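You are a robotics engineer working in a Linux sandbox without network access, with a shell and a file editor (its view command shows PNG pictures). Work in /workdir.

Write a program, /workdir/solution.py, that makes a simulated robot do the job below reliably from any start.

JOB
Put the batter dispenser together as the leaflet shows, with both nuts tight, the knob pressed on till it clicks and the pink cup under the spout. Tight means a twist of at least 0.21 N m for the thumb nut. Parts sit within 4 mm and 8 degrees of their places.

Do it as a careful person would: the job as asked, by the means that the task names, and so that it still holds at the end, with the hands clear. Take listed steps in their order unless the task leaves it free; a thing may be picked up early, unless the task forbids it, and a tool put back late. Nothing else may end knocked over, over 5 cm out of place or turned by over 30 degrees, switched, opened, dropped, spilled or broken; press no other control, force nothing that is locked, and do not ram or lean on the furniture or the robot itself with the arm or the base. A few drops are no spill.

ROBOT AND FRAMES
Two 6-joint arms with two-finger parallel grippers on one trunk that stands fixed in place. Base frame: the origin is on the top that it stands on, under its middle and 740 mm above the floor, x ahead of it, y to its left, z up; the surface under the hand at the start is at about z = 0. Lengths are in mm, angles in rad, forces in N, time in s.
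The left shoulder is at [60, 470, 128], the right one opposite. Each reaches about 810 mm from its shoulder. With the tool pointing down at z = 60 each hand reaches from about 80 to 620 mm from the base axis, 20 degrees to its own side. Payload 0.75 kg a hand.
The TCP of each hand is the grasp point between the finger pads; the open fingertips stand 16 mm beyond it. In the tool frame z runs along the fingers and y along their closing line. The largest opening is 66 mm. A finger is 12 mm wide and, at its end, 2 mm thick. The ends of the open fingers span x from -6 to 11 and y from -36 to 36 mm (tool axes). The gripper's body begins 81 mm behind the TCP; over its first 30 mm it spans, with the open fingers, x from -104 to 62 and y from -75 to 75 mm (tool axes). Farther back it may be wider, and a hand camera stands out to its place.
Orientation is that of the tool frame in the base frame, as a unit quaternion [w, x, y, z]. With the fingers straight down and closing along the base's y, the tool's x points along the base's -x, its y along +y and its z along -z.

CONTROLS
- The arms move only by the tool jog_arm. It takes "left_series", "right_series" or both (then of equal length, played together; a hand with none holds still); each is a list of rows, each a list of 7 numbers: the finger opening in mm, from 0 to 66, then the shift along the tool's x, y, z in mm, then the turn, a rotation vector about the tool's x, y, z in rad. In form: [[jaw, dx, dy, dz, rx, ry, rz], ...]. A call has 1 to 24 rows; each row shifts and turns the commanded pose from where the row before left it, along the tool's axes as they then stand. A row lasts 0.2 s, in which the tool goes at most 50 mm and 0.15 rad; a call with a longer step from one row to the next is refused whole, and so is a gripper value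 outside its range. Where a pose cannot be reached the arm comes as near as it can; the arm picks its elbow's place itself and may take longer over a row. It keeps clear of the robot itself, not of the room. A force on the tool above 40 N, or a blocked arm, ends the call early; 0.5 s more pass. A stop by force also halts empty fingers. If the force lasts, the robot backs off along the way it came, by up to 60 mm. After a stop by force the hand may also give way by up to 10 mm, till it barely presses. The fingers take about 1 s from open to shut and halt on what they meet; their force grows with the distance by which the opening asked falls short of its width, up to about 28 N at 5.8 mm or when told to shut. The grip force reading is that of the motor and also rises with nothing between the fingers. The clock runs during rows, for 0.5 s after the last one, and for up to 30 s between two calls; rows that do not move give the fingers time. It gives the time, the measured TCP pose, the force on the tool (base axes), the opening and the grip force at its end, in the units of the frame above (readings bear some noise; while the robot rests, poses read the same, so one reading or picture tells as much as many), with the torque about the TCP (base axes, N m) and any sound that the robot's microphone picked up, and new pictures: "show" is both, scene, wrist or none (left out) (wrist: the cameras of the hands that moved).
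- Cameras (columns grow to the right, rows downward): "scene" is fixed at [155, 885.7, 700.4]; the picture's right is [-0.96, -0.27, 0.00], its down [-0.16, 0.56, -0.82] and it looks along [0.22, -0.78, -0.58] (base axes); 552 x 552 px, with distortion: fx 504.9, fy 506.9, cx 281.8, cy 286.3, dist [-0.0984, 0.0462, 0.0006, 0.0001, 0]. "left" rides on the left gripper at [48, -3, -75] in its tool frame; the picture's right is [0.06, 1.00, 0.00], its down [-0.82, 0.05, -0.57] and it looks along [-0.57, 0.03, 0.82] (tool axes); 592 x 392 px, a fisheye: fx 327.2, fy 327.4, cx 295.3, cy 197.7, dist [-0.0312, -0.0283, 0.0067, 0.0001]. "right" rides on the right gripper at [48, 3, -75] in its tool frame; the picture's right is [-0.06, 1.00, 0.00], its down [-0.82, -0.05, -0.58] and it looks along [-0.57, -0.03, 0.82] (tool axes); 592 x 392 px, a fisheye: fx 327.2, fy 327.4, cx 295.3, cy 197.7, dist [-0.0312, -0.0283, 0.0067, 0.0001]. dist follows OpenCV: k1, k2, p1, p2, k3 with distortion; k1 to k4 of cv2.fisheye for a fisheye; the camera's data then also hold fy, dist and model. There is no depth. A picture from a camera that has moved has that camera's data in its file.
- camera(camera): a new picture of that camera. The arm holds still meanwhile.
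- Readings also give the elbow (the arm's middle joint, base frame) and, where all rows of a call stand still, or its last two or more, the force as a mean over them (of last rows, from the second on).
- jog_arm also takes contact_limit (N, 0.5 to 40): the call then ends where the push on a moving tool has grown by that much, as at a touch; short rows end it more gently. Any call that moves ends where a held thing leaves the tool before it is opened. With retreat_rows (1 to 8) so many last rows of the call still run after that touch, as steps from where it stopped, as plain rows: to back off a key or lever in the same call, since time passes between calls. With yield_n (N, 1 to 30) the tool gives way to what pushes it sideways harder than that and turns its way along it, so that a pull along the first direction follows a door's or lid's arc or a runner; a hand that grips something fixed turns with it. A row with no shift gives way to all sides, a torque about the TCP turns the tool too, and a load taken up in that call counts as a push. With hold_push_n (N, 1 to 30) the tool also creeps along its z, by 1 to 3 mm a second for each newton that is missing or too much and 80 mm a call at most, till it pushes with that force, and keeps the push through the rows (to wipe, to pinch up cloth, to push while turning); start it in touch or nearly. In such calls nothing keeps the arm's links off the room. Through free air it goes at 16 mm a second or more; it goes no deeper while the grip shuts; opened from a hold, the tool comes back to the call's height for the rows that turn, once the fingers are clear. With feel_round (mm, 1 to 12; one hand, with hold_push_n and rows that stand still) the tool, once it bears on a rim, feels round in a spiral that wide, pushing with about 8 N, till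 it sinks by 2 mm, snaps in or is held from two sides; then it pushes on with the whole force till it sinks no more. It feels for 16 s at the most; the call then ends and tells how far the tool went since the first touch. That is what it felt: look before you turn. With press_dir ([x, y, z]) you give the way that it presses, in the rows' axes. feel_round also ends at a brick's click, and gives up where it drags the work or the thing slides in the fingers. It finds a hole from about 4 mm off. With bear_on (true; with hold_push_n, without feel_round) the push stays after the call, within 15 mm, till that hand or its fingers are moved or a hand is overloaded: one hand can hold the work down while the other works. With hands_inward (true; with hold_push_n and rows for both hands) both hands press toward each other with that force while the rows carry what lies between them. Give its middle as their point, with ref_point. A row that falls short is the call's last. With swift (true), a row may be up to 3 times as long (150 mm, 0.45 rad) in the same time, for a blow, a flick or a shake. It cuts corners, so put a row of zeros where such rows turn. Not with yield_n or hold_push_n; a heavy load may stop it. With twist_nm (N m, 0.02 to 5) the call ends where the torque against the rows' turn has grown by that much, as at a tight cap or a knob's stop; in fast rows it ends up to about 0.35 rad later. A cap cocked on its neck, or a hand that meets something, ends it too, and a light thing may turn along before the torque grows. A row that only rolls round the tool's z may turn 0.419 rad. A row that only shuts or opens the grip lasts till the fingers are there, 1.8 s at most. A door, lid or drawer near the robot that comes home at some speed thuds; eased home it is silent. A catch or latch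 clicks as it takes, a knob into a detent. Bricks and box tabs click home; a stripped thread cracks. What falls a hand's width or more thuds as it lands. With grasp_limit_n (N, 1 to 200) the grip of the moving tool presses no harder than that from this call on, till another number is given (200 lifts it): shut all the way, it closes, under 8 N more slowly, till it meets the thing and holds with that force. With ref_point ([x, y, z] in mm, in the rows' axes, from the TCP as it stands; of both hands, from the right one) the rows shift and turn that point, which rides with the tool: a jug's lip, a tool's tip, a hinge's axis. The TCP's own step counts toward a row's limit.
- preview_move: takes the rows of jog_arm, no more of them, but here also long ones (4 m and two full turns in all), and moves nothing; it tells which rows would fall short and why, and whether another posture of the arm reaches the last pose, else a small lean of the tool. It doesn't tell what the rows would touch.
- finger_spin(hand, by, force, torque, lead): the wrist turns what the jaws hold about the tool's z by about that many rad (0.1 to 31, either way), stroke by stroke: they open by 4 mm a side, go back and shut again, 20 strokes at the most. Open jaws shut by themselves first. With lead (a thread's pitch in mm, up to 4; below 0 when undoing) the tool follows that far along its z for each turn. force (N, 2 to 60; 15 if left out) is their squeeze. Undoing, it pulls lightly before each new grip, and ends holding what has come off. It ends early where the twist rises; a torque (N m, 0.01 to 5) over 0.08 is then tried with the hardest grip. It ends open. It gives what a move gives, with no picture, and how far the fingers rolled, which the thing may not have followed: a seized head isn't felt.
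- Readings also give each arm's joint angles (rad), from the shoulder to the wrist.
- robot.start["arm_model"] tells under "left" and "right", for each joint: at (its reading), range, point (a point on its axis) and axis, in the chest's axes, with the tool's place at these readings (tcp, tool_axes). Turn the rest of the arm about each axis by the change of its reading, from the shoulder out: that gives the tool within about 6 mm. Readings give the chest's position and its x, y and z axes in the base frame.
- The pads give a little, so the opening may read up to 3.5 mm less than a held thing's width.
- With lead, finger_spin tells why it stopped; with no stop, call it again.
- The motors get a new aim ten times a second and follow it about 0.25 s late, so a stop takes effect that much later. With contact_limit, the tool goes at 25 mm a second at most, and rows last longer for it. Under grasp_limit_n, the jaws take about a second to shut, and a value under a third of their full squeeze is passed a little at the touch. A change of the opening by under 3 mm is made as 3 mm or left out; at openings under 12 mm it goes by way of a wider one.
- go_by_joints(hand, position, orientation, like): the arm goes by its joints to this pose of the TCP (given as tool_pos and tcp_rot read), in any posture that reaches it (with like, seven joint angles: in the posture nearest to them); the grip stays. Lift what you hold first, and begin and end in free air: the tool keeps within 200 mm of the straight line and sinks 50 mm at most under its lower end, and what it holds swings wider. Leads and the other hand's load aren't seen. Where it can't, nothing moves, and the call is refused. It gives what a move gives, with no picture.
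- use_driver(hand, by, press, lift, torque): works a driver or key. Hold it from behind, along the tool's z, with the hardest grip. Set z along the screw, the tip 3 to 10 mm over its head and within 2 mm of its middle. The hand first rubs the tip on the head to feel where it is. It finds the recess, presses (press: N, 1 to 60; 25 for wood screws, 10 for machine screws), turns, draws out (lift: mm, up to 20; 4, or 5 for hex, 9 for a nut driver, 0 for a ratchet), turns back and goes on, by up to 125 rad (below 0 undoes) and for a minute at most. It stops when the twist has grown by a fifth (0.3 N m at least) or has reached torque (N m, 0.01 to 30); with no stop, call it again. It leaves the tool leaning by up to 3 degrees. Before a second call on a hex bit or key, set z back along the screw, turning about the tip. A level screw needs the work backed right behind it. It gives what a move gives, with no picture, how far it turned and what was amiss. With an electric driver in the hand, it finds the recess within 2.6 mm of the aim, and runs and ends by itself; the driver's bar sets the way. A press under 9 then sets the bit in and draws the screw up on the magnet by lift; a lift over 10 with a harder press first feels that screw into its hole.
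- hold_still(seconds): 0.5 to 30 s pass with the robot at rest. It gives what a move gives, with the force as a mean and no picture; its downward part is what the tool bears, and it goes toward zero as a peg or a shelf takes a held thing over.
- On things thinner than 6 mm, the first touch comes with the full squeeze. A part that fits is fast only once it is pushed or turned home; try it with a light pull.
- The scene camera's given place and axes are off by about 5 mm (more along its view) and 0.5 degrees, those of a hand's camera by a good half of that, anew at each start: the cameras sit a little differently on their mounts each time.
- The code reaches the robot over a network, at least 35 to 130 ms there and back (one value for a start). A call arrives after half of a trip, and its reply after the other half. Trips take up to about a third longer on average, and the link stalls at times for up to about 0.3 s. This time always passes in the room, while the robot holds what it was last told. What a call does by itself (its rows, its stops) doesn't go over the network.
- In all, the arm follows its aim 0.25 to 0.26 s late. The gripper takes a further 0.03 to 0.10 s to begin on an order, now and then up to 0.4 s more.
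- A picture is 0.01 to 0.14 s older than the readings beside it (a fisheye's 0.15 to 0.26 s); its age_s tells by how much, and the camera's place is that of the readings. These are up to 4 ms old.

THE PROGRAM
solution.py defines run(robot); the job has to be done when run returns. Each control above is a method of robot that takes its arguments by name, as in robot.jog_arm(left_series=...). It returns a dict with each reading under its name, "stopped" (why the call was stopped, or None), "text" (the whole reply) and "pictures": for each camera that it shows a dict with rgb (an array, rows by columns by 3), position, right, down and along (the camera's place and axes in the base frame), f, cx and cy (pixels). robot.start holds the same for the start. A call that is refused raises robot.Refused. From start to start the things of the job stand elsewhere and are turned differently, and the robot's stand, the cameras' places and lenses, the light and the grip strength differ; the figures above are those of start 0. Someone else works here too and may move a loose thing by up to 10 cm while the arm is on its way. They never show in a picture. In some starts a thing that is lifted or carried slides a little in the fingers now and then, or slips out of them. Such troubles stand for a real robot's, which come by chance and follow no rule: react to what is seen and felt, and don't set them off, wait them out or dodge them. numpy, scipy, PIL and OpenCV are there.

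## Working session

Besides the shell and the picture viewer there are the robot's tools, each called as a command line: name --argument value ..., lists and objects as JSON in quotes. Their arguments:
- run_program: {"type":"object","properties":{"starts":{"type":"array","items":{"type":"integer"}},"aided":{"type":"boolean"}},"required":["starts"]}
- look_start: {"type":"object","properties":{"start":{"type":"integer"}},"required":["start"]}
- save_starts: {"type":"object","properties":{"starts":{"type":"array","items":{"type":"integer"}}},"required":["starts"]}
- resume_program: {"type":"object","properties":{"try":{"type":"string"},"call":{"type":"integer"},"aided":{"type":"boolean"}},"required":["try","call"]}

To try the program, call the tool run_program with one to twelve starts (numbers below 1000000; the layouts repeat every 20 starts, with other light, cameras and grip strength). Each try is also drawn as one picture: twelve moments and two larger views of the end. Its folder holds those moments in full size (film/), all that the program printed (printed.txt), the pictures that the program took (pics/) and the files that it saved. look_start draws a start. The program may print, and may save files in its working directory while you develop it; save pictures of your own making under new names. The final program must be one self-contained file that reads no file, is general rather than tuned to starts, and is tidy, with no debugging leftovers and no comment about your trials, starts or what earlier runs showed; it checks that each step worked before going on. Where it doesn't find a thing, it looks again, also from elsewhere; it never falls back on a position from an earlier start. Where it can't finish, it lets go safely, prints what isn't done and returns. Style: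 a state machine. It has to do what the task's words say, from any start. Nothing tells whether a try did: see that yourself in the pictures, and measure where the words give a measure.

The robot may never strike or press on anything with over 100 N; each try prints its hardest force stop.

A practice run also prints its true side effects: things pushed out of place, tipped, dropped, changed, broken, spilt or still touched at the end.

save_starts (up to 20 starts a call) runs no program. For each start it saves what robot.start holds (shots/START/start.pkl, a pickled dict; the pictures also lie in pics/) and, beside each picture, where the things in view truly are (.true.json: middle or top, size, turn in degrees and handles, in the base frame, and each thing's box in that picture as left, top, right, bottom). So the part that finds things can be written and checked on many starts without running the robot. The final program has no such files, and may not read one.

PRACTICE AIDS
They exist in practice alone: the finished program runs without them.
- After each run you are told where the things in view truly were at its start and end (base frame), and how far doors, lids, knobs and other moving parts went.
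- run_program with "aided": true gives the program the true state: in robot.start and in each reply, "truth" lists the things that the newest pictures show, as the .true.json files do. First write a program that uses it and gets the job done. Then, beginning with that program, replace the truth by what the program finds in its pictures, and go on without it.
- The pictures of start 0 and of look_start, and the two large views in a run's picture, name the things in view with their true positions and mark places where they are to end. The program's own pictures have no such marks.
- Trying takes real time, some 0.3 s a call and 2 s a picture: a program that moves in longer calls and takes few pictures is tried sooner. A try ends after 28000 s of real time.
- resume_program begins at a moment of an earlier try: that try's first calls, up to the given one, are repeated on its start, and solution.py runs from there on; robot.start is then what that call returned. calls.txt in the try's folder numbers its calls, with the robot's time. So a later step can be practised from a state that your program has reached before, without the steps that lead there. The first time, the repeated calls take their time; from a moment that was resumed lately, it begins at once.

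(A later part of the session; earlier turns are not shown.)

View /workdir/view/a.jpg

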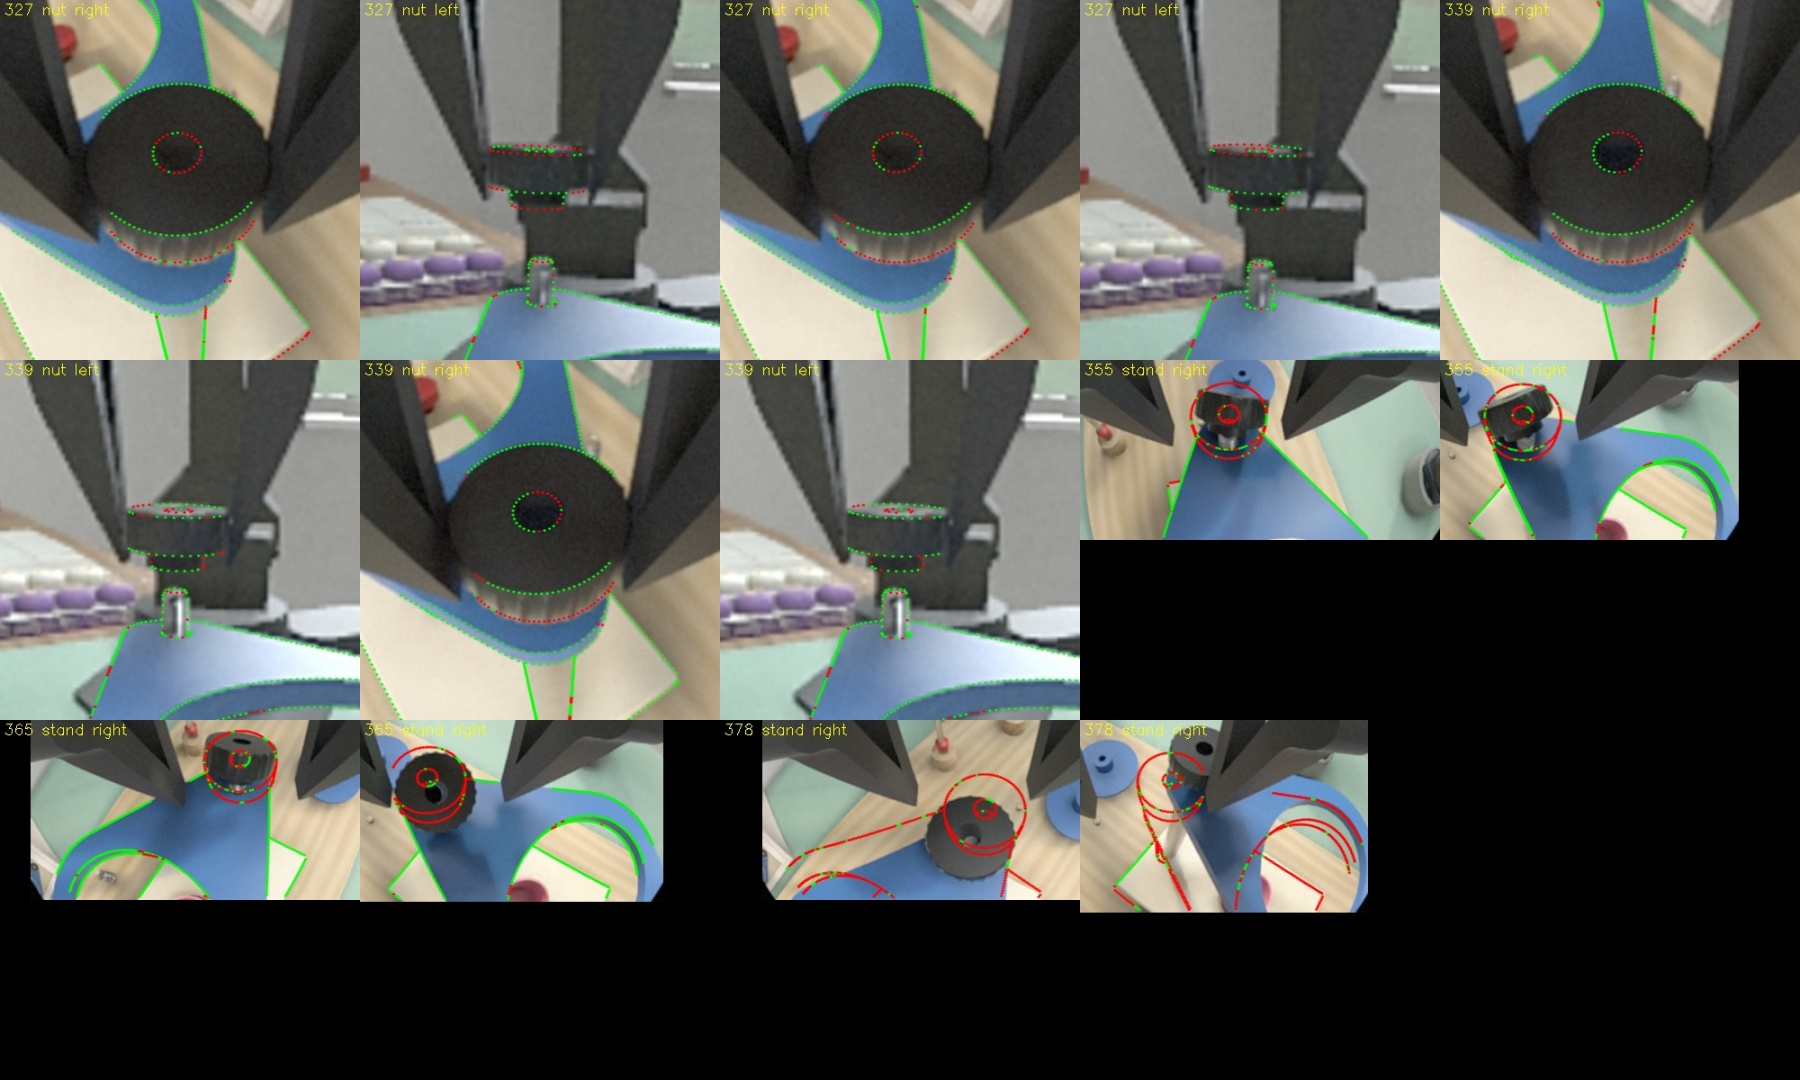

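```bash
cd /workdir; wc -l src/*.py dev/*.py; cat dev/build.sh
```

```text
   114 src/10_geometry.py
   183 src/20_shapes.py
   128 src/30_parts.py
    88 src/40_arm.py
   167 src/50_view.py
   196 src/60_world.py
   196 src/70_hand.py
   119 src/75_space.py
   164 src/78_finder.py
   180 src/80_plans.py
    81 src/82_stand.py
   190 src/86_skills.py
   173 src/90_job.py
    10 dev/col.py
  2060 dev/core.py
    31 dev/cover.py
     6 dev/dbg.py
    81 dev/debug.py
    32 dev/dimfit.py
    34 dev/dimopt.py
     8 dev/dims.py
    50 dev/dims2.py
    25 dev/fnd.py
    25 dev/ident.py
    35 dev/kin.py
    66 dev/lib0.py
    13 dev/montage.py
    20 dev/off.py
    15 dev/rp.py
    50 dev/sim.py
     7 dev/sub.py
    10 dev/t1.py
    15 dev/t2.py
    47 dev/t3.py
    22 dev/t4.py
    11 dev/t5.py
    20 dev/t6.py
    14 dev/t7.py
    10 dev/t8.py
    21 dev/t9.py
    34 dev/test_cup_yoke.py
     8 dev/tr.py
   164 dev/vis.py
  4923 total
#!/bin/bash
cd /workdir; cat src/*.py dev/debug.py > dev/core.py
```

```bash
cd /workdir; cat src/10_*.py src/20_*.py src/30_*.py
```

```text
"""Puts the batter dispenser together: cup, yoke, nuts, funnel, rod, spring, lid, knob.

All parts are found and followed by fitting their outlines to the pictures. The same
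fit calibrates both arms, so poses below are true poses: 4 x 4 matrices, in mm.
"""
import collections
import functools
import itertools

import cv2
import numpy as np
from scipy.sparse.csgraph import shortest_path
from scipy.spatial import ConvexHull, cKDTree
from scipy.spatial.transform import Rotation

X, Y, Z = np.eye(3)
DEG = np.pi / 180


# ------------------------------------------------------------------------- geometry

def norm(v):
    return np.linalg.norm(v, axis=-1)


def unit(v):
    v = np.asarray(v, float)
    return v / (norm(v)[..., None] + 1e-12)


def skew(v):
    return np.array([[0, -v[2], v[1]], [v[2], 0, -v[0]], [-v[1], v[0], 0]])


def turn(vector):
    angle = norm(vector)
    k = skew(unit(vector))
    return np.eye(3) + np.sin(angle) * k + (1 - np.cos(angle)) * k @ k


def turn_of(rotation):
    return Rotation.from_matrix(rotation).as_rotvec()


def angle_between(a, b):
    return np.arctan2(norm(np.cross(a, b)), np.dot(a, b))


def lean(frame):
    return angle_between(frame[:3, 2], Z)


def swing(a, b):
    """The shortest rotation that takes direction a to direction b."""
    axis = np.cross(a, b)
    if norm(axis) < 1e-9:
        axis = np.cross(a, [0.3, 0.8, 0.52])
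    return turn(unit(axis) * angle_between(a, b))


def pose(position=(0, 0, 0), rotation=np.eye(3)):
    out = np.eye(4)
    out[:3, :3], out[:3, 3] = rotation, position
    return out


def inverse(p):
    return pose(-p[:3, 3] @ p[:3, :3], p[:3, :3].T)


def place(p, points):
    """Points of the frame p, in its parent frame."""
    return np.asarray(points, float) @ p[:3, :3].T + p[:3, 3]


def local(p, points):
    """Points of the parent frame, in the frame p."""
    return (np.asarray(points, float) - p[:3, 3]) @ p[:3, :3]


def shifted(p, by):
    return pose(p[:3, 3] + by, p[:3, :3])


def turned(p, rotation, about):
    return pose(about + rotation @ (p[:3, 3] - about), rotation @ p[:3, :3])


def nudged(p, step):
    """The pose after a shift and a turn, both given in its own axes."""
    return p @ pose(step[:3], turn(step[3:]))


def twists(p):
    """Maps a small nudge of the pose p to a motion about the origin of its parent frame."""
    out = np.zeros((6, 6))
    out[:3, :3] = out[3:, 3:] = p[:3, :3]
    out[:3, 3:] = skew(p[:3, 3]) @ p[:3, :3]
    return out


def blend(a, b, share):
    return nudged(a, share * np.r_[local(a, b[:3, 3]), turn_of(a[:3, :3].T @ b[:3, :3])])


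def facing(yaw, pitch=0.0):
    """Tool axes: fingers down, then raised by pitch toward the heading yaw."""
    return turn(Z * yaw) @ turn(-Y * pitch) @ np.diag([-1.0, 1.0, -1.0])


def wrap(angle):
    return (angle + np.pi) % (2 * np.pi) - np.pi


# --------------------------------------------------------------------------- shapes
# A solid gives its outline as seen from an eye (points and tangents), tells which
# points it hides from that eye, and gives points on its skin for collision checks.

def arc(centre, radius, step, start=0.0, end=2 * np.pi):
    count = max(int(radius * (end - start) / step), int(1 + 1.5 * (end - start)))
    angle = start + (np.arange(count) + 0.5) * (end - start) / count
    out = np.c_[np.cos(angle), np.sin(angle), 0 * angle]
    return np.array(centre) + radius * out, np.c_[-out[:, 1], out[:, 0], 0 * angle], out


def line(a, b, step):
    a, b = np.array(a, float), np.array(b, float)
    count = int(norm(b - a) / step + 0.7)
    share = (np.arange(count) + 0.5) / max(count, 1)
    return a + share[:, None] * (b - a), np.tile(unit(b - a), (count, 1))


def joined(pieces):
    pieces = [(np.zeros((0, 3)), np.zeros((0, 3)))] + [piece[:2] for piece in pieces]
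    return tuple(np.vstack(column) for column in zip(*pieces))


class Lathe:
    """Solid of revolution; the profile (radius, height) has the material on its left."""

    def __init__(self, profile, at=(0, 0, 0), soft=(), opaque=True):
        self.profile, self.at = np.array(profile, float), np.array(at, float)
        self.soft, self.opaque = soft, opaque
        along = unit(np.diff(self.profile, axis=0))
        self.normals = np.c_[along[:, 1], -along[:, 0]]

    def outline(self, eye, step):
        eye, pieces = eye - self.at, []
        for i, (radius, height) in enumerate(self.profile[:-1]):
            before, after = self.normals[i - 1], self.normals[i]
            if radius > 0:
                points, tangents, out = arc((0, 0, height), radius, step)
                sight = unit(eye - points)
                a, b = [(sight * out).sum(1) * n[0] + sight[:, 2] * n[1] for n in (before, after)]
                convex = before[0] * after[1] > before[1] * after[0]
                crease = (np.minimum(a, b) > 0.05) & (before @ after < 0.8) & (i not in self.soft)
                keep = crease | (convex & (np.minimum(a, b) <= 0.05) & (np.maximum(a, b) > 0))
                pieces.append((points[keep], tangents[keep]))
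            if after[0] > 0.05:
                cosine = (radius - after[1] / after[0] * (eye[2] - height)) / (norm(eye[:2]) + 1e-9)
                for side in (-1, 1) if abs(cosine) < 1 else ():
                    angle = np.arctan2(eye[1], eye[0]) + side * np.arccos(cosine)
                    ends = [(r * np.cos(angle), r * np.sin(angle), h) for r, h in self.profile[i:i + 2]]
                    pieces.append(line(*ends, step))
        points, tangents = joined(pieces)
        return points + self.at, tangents

    def hides(self, points, eye):
        hit = np.zeros(len(points), bool)
        if not self.opaque:
            return hit
        way, far, points = unit(eye - points), norm(eye - points)[:, None], points - self.at
        first, span = self.profile[:-1] - 0.08 * self.normals, np.diff(self.profile, axis=0)
        nr, nz = self.normals.T
        k, m = (first * self.normals).sum(1) - nz * points[:, 2:], -nz * way[:, 2:]
        a = nr ** 2 * (way[:, :2] ** 2).sum(1)[:, None] - m * m + 1e-12
        b = nr ** 2 * (points[:, :2] * way[:, :2]).sum(1)[:, None] - k * m
        c = nr ** 2 * (points[:, :2] ** 2).sum(1)[:, None] - k * k
        for sign in (-1, 1):
            t = (-b + sign * np.sqrt(np.maximum(b * b - a * c, 0))) / a
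            r = np.hypot(points[:, :1] + t * way[:, :1], points[:, 1:2] + t * way[:, 1:2]) - first[:, 0]
            h = points[:, 2:] + t * way[:, 2:] - first[:, 1]
            share = (r * span[:, 0] + h * span[:, 1]) / (span ** 2).sum(1)
            hit |= ((t > 0.4) & (t < far) & (share >= 0) & (share <= 1) & (abs(r * nr + h * nz) < 0.05)).any(1)
        return hit

    def skin(self, step):
        rings = [a + (b - a) * share for a, b in zip(self.profile, self.profile[1:])
                 for share in np.arange(0, 1, 1 / np.ceil(norm(b - a) / step))]
        return np.vstack([arc((0, 0, height), radius, step)[0] for radius, height in rings]) + self.at


class Slab:
    """Box with rounded edges."""

    def __init__(self, half, at, radius=0.1):
        self.half, self.at, self.radius = np.array(half, float), np.array(at, float), radius

    def outline(self, eye, step):
        pieces, core = [], self.half - self.radius
        for i, signs in itertools.product(range(3), ([0, 1, 1], [0, -1, 1], [0, 1, -1], [0, -1, -1])):
            axis, signs = np.eye(3)[i], np.roll(signs, i)
            middle = self.at + core * signs
            sight = (eye - middle) * (1 - axis)
            for side in (-1, 1):
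                out = unit(unit(sight) * self.radius / norm(sight) + side * np.cross(axis, unit(sight)))
                if (out * signs >= 0).all():
                    edge = middle + self.radius * out
                    pieces.append(line(edge - axis * core[i], edge + axis * core[i], 1.5 * step))
        return joined(pieces)

    def hides(self, points, eye):
        way, half = eye - points + 1e-9, self.half - 0.35 * self.radius - 0.1
        a, b = (self.at - half - points) / way, (self.at + half - points) / way
        return np.maximum(np.minimum(a, b).max(1), 0) < np.minimum(np.maximum(a, b).min(1), 1)

    def skin(self, step):
        axes = [np.linspace(-h, h, int(2 * h / step) + 2) for h in self.half]
        grid = np.stack(np.meshgrid(*axes), -1).reshape(-1, 3)
        return grid[(abs(grid) > self.half - 1e-6).any(1)] + self.at


class Lozenge:
    """Flat plate stretched round a big circle and two small ones, each with a hole."""

    def __init__(self, big, small, span, hole, eyelet, thickness):
        self.big, self.small, self.span, self.hole, self.eyelet = big, small, span, hole, eyelet
        self.thickness, self.flank = thickness, np.arccos((big - small) / span)

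    def rims(self, step):
        a, pieces = self.flank, []
        out = np.array([np.cos(a), np.sin(a), 0])
        for side in (-1, 1):
            for mirror in ([side, 1, 1], [side, -1, 1]):
                points, tangents = line(self.big * out * mirror, (self.small * out + self.span * X) * mirror, step)
                pieces.append((points, tangents, np.tile(out * mirror, (len(points), 1))))
            half = np.pi * (side < 0)
            pieces.append(arc((side * self.span, 0, 0), self.small, step, half - a, half + a))
            pieces.append(arc((0, 0, 0), self.big, step, half + a, half + np.pi - a))
        for x, radius in ((0, self.hole), (self.span, self.eyelet), (-self.span, self.eyelet)):
            points, tangents, out = arc((x, 0, 0), radius, step)
            pieces.append((points, tangents, -out))
        return [np.vstack(column) for column in zip(*pieces)]

    def outline(self, eye, step):
        points, tangents, out = self.rims(step)
        wall = ((eye - points) * out).sum(1) > 0
        faces = ((self.thickness, wall | (eye[2] > self.thickness)), (0, wall | (eye[2] < 0)))
        return joined([(points[keep] + height * Z, tangents[keep]) for height, keep in faces])

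    def covers(self, x, y):
        x, y = abs(x), abs(y)
        share = np.clip((x - y / np.tan(self.flank)) / self.span, 0, 1)
        within = np.hypot(x - share * self.span, y) < self.big + (self.small - self.big) * share - 0.2
        return within & (np.hypot(x, y) > self.hole + 0.2) & (np.hypot(x - self.span, y) > self.eyelet + 0.2)

    def hides(self, points, eye):
        way = eye - points + 1e-9
        t = (np.linspace(0.05, self.thickness - 0.05, 3) - points[:, 2:]) / way[:, 2:]
        return (self.covers(points[:, :1] + t * way[:, :1], points[:, 1:2] + t * way[:, 1:2]) & (t > 0) & (t < 1)).any(1)

    def skin(self, step):
        grid = Slab((self.span + self.small, self.big, 0.1), (0, 0, 0)).skin(2 * step)
        flat = np.vstack([self.rims(step)[0], grid[self.covers(grid[:, 0], grid[:, 1]) & (grid[:, 2] > 0)]])
        return np.vstack([flat, flat + self.thickness * Z])


class Hull:
    """Convex solid round some corners; it hides and obstructs, but its outline is not looked for."""

    def __init__(self, corners):
        hull = ConvexHull(np.array(corners, float))
        self.corners = hull.points[hull.vertices]
        self.planes = np.unique(hull.equations.round(4), axis=0)
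        self.middle = (self.corners.min(0) + self.corners.max(0)) / 2
        self.reach = norm(self.corners - self.middle).max()

    @classmethod
    def box(cls, xs, ys, zs):
        return cls(list(itertools.product(xs, ys, zs)))

    def outline(self, eye, step):
        return joined([])

    def gap(self, points):
        return (points @ self.planes[:, :3].T + self.planes[:, 3]).max(-1)

    def hides(self, points, eye, margin=0.0):
        a = points @ self.planes[:, :3].T + self.planes[:, 3] - margin
        b = self.planes[:, :3] @ eye + self.planes[:, 3] - margin
        t = a / (a - b + 1e-9)
        return np.where(a > b, t, 0).max(1).clip(0) < np.where(a > b, 1, t).min(1).clip(None, 1)

    def skin(self, step):
        return np.vstack([self.corners] + [line(a, b, step)[0] for a, b in itertools.combinations(self.corners, 2)])


# ---------------------------------------------------------------------------- parts
# A part's frame has its origin in the middle of its foot and z along its axis.

BOARD_HALF, BOARD_TOP = np.array([160.0, 400.0]), 12.0
PLATE_HALF, PLATE_TOP, POST_SPAN, POST_TOP, STUD_TOP = np.array([115.0, 65.0]), 25.0, 95.0, 160.0, 181.0
YOKE_THICKNESS, FLANGE, FUNNEL_TOP, COLLAR_TOP, ROD_TOP, LID_SKIRT = 8.0, 95.5, 135.0, 102.0, 186.0, 7.5

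LEAFLET_LEAN = 28.7 * DEG

COLOURS = dict(leaflet="pale", stand="pale", yoke="blue", lid="blue", funnel="steel", rod="red", knob="red", cup="pink",
               nut="black", spring="glint")

# The pads take a part at a point that lies depth beyond the TCP, with their tips above low, or by up to
# rise higher. They lean from the part's axis by one of the pitches (degrees) and squeeze with force.
Grip = collections.namedtuple("Grip", "point width depth low rise pitches force")
GRIPS = {
    "stand": Grip((POST_SPAN, 0, 148), 16, 0, 100, 0, (25, 35, 45, 55, 65, 75), 200),
    "cup": Grip((0, 0, 26), 48, 3, 11, 4, (0, 15, 30, 45, 55), 8),
    "yoke": Grip((0, 52.8, 4), 14.4, 10, -2, 5, (0, 15, 30, 40), 200),
    "nut": Grip((0, 0, 11.5), 31, 8, 3.5, 5, (0,), 200),
    "funnel": Grip((0, 44.7, 125), 2, 4, 105, 0, (0, 15, 30, 45, 55), 200),
    "rod": Grip((0, 0, 168), 8, 2, 140, 13, (15, 30, 45, 60, 75, 90), 200),
    "spring": Grip((0, 0, 18), 14.6, 7, 7, 8, (20, 30, 40, 50, 70, 90), 200),
    "lid": Grip((0, 0, 22), 26, 8, 14.5, 0, (15, 25, 35, 45), 200),
    "knob": Grip((0, 0, 17), 30, 6, 7, 8, (0, 15, 25, 35, 45, 55), 200),
}


def tube(bore, radius, height, at):
    return Lathe([(bore, 0), (radius, 0), (radius, height), (bore, height), (bore, 0)], at)


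def board_solids():
    return [Slab(np.r_[BOARD_HALF, BOARD_TOP / 2], BOARD_TOP / 2 * Z, 1), tube(6.7, 16.6, 26.6, (100, -185, BOARD_TOP)),
            tube(9.3, 20, 27.8, (60, -300, BOARD_TOP)), tube(0, 3.7, 8, (-20, -185, BOARD_TOP))]


def leaflet_solids():
    prop = Hull([(x, y, z) for x, z in ((2, 2), (2, 294), (165, 90)) for y in (-208, 208)])
    return [Slab((0.5, 210, 148), (0.5, 0, 148)), prop]


def stand_solids():
    post = [(0, PLATE_TOP), (7.9, PLATE_TOP), (7.9, POST_TOP), (3.85, POST_TOP), (3.85, 179.5), (3, STUD_TOP), (0, STUD_TOP)]
    return [Slab((115, 65, 7.5), 17.5 * Z, 2), tube(21.6, 24.7, 7.5, PLATE_TOP * Z),
            Lathe(post, POST_SPAN * X, soft=(4,)), Lathe(post, -POST_SPAN * X, soft=(4,))]


def cup_solids():
    return [Lathe([(0, 0), (18.4, 0), (23.9, 28.7), (25.25, 29.5), (25, 30.5), (22.7, 30), (17.6, 1.4), (0, 1.4)], soft=(2, 3, 4))]


def yoke_solids():
    return [Lozenge(60, 16, POST_SPAN, 45.6, 4.45, YOKE_THICKNESS)]


def nut_solids():
    return [Lathe([(4.1, 0), (7.9, 0), (7.9, 6), (15.5, 6), (15.5, 17), (4.1, 17), (4.1, 0)])]


def funnel_solids():
    return [Lathe([(6, 0), (8.9, 0), (8.9, 31), (45, 79.2), (45, FLANGE), (51, FLANGE), (51, 97.6), (45, 97.6), (45, 133.3), (46.25, 134.6),
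                   (44.75, FUNNEL_TOP), (43.8, 134.7), (44, 79), (6, 31), (6, 0)], soft=(2, 3, 8, 9, 10, 12, 13))]


def rod_solids():
    return [Lathe([(0, 0), (3.9, 0), (3.9, 28.9), (8.55, 34.3), (8.55, 44.7), (3.9, 48.7), (3.9, 98.9), (8.85, 98.9),
                   (8.85, COLLAR_TOP), (3.9, COLLAR_TOP), (3.9, 183.8), (2.7, ROD_TOP), (0, ROD_TOP)], soft=(3, 4))]


def spring_solids():
    return [Lathe([(0, 0), (7.3, 0), (7.3, 28), (0, 28)], opaque=False)]


def lid_solids():
    return [Lathe([(4.85, 0), (40.6, 0), (43, LID_SKIRT), (47, LID_SKIRT), (47, 11.5), (12.9, 11.5), (12.9, 29.6), (4.85, 29.6), (4.85, 0)])]


def knob_solids():
    return [Lathe([(0, 16), (4.3, 16), (4.3, 0), (8.9, 0), (8.9, 12), (15, 12), (15, 21.9), (12, 25), (0, 25), (0, 16)], soft=(1,))]


SOLIDS = dict(board=board_solids, leaflet=leaflet_solids, stand=stand_solids, cup=cup_solids, yoke=yoke_solids, nut=nut_solids,
              funnel=funnel_solids, rod=rod_solids, spring=spring_solids, lid=lid_solids, knob=knob_solids)


# -------------------------------------------------------------- the robot's own shape

FINGERTIP, WIDEST, LINK_RADII = 16.0, 66.0, (50.0, 42.0)
HAND_BODY = [Hull.box((-27, 27), (-77, 77), (-112, -76)), Hull.box((25, 63), (-16, 16), (-100, -68)),
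             Hull.box((-116, -25), (-28, 28), (-162, -95)), Hull.box((-37, 37), (-36, 36), (-235, -112))]
FINGER = [(-3, 0, FINGERTIP), (8, 0, FINGERTIP), (-3, 2.5, FINGERTIP), (8, 2.5, FINGERTIP),
          (-28, 4, -43), (24, 4, -43), (-28, 26, -43), (24, 26, -43), (-28, 4, -80), (28, 4, -80), (-28, 27, -80), (28, 27, -80)]


@functools.lru_cache(None)
def finger_hulls(opening):
    return [Hull([(x, side * (opening / 2 + y), z) for x, y, z in FINGER]) for side in (-1, 1)]


def segment_gap(points, a, b):
    share = np.clip((points - a) @ (b - a) / ((b - a) @ (b - a)), 0, 1)
    return norm(points - a - share[:, None] * (b - a))


def arm_hides(frames, opening, points, eye):
    """Which of the points an arm with these link frames hides from the eye."""
    hidden = np.zeros(len(points), bool)
    for hull in finger_hulls(round(opening)) + HAND_BODY:
        hidden |= hull.hides(local(frames[6], points), local(frames[6], eye), 1.5)
    way, far = unit(points - eye), norm(points - eye)
    for a, b, radius in zip(frames[1:3], frames[2:4], LINK_RADII):
        knots = line(a[:3, 3], b[:3, 3], 30)[0] - eye
        along = way @ knots.T
        hidden |= ((norm(knots) ** 2 - along ** 2 < radius ** 2) & (along > 0) & (along < far[:, None])).any(1)
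    return hidden


def arm_skin(frames, opening):
    """Points on an arm with these link frames."""
    points = [place(frames[6], hull.skin(12)) for hull in finger_hulls(round(opening)) + HAND_BODY]
    for a, b, radius in zip(frames[1:3], frames[2:4], LINK_RADII):
        way = b[:3, 3] - a[:3, 3]
        sleeve = Lathe([(0, -radius), (radius, -20), (radius, norm(way) + 20), (0, norm(way) + radius)])
        points.append(place(pose(a[:3, 3], swing(Z, way)), sleeve.skin(25)))
    return np.vstack(points)
```

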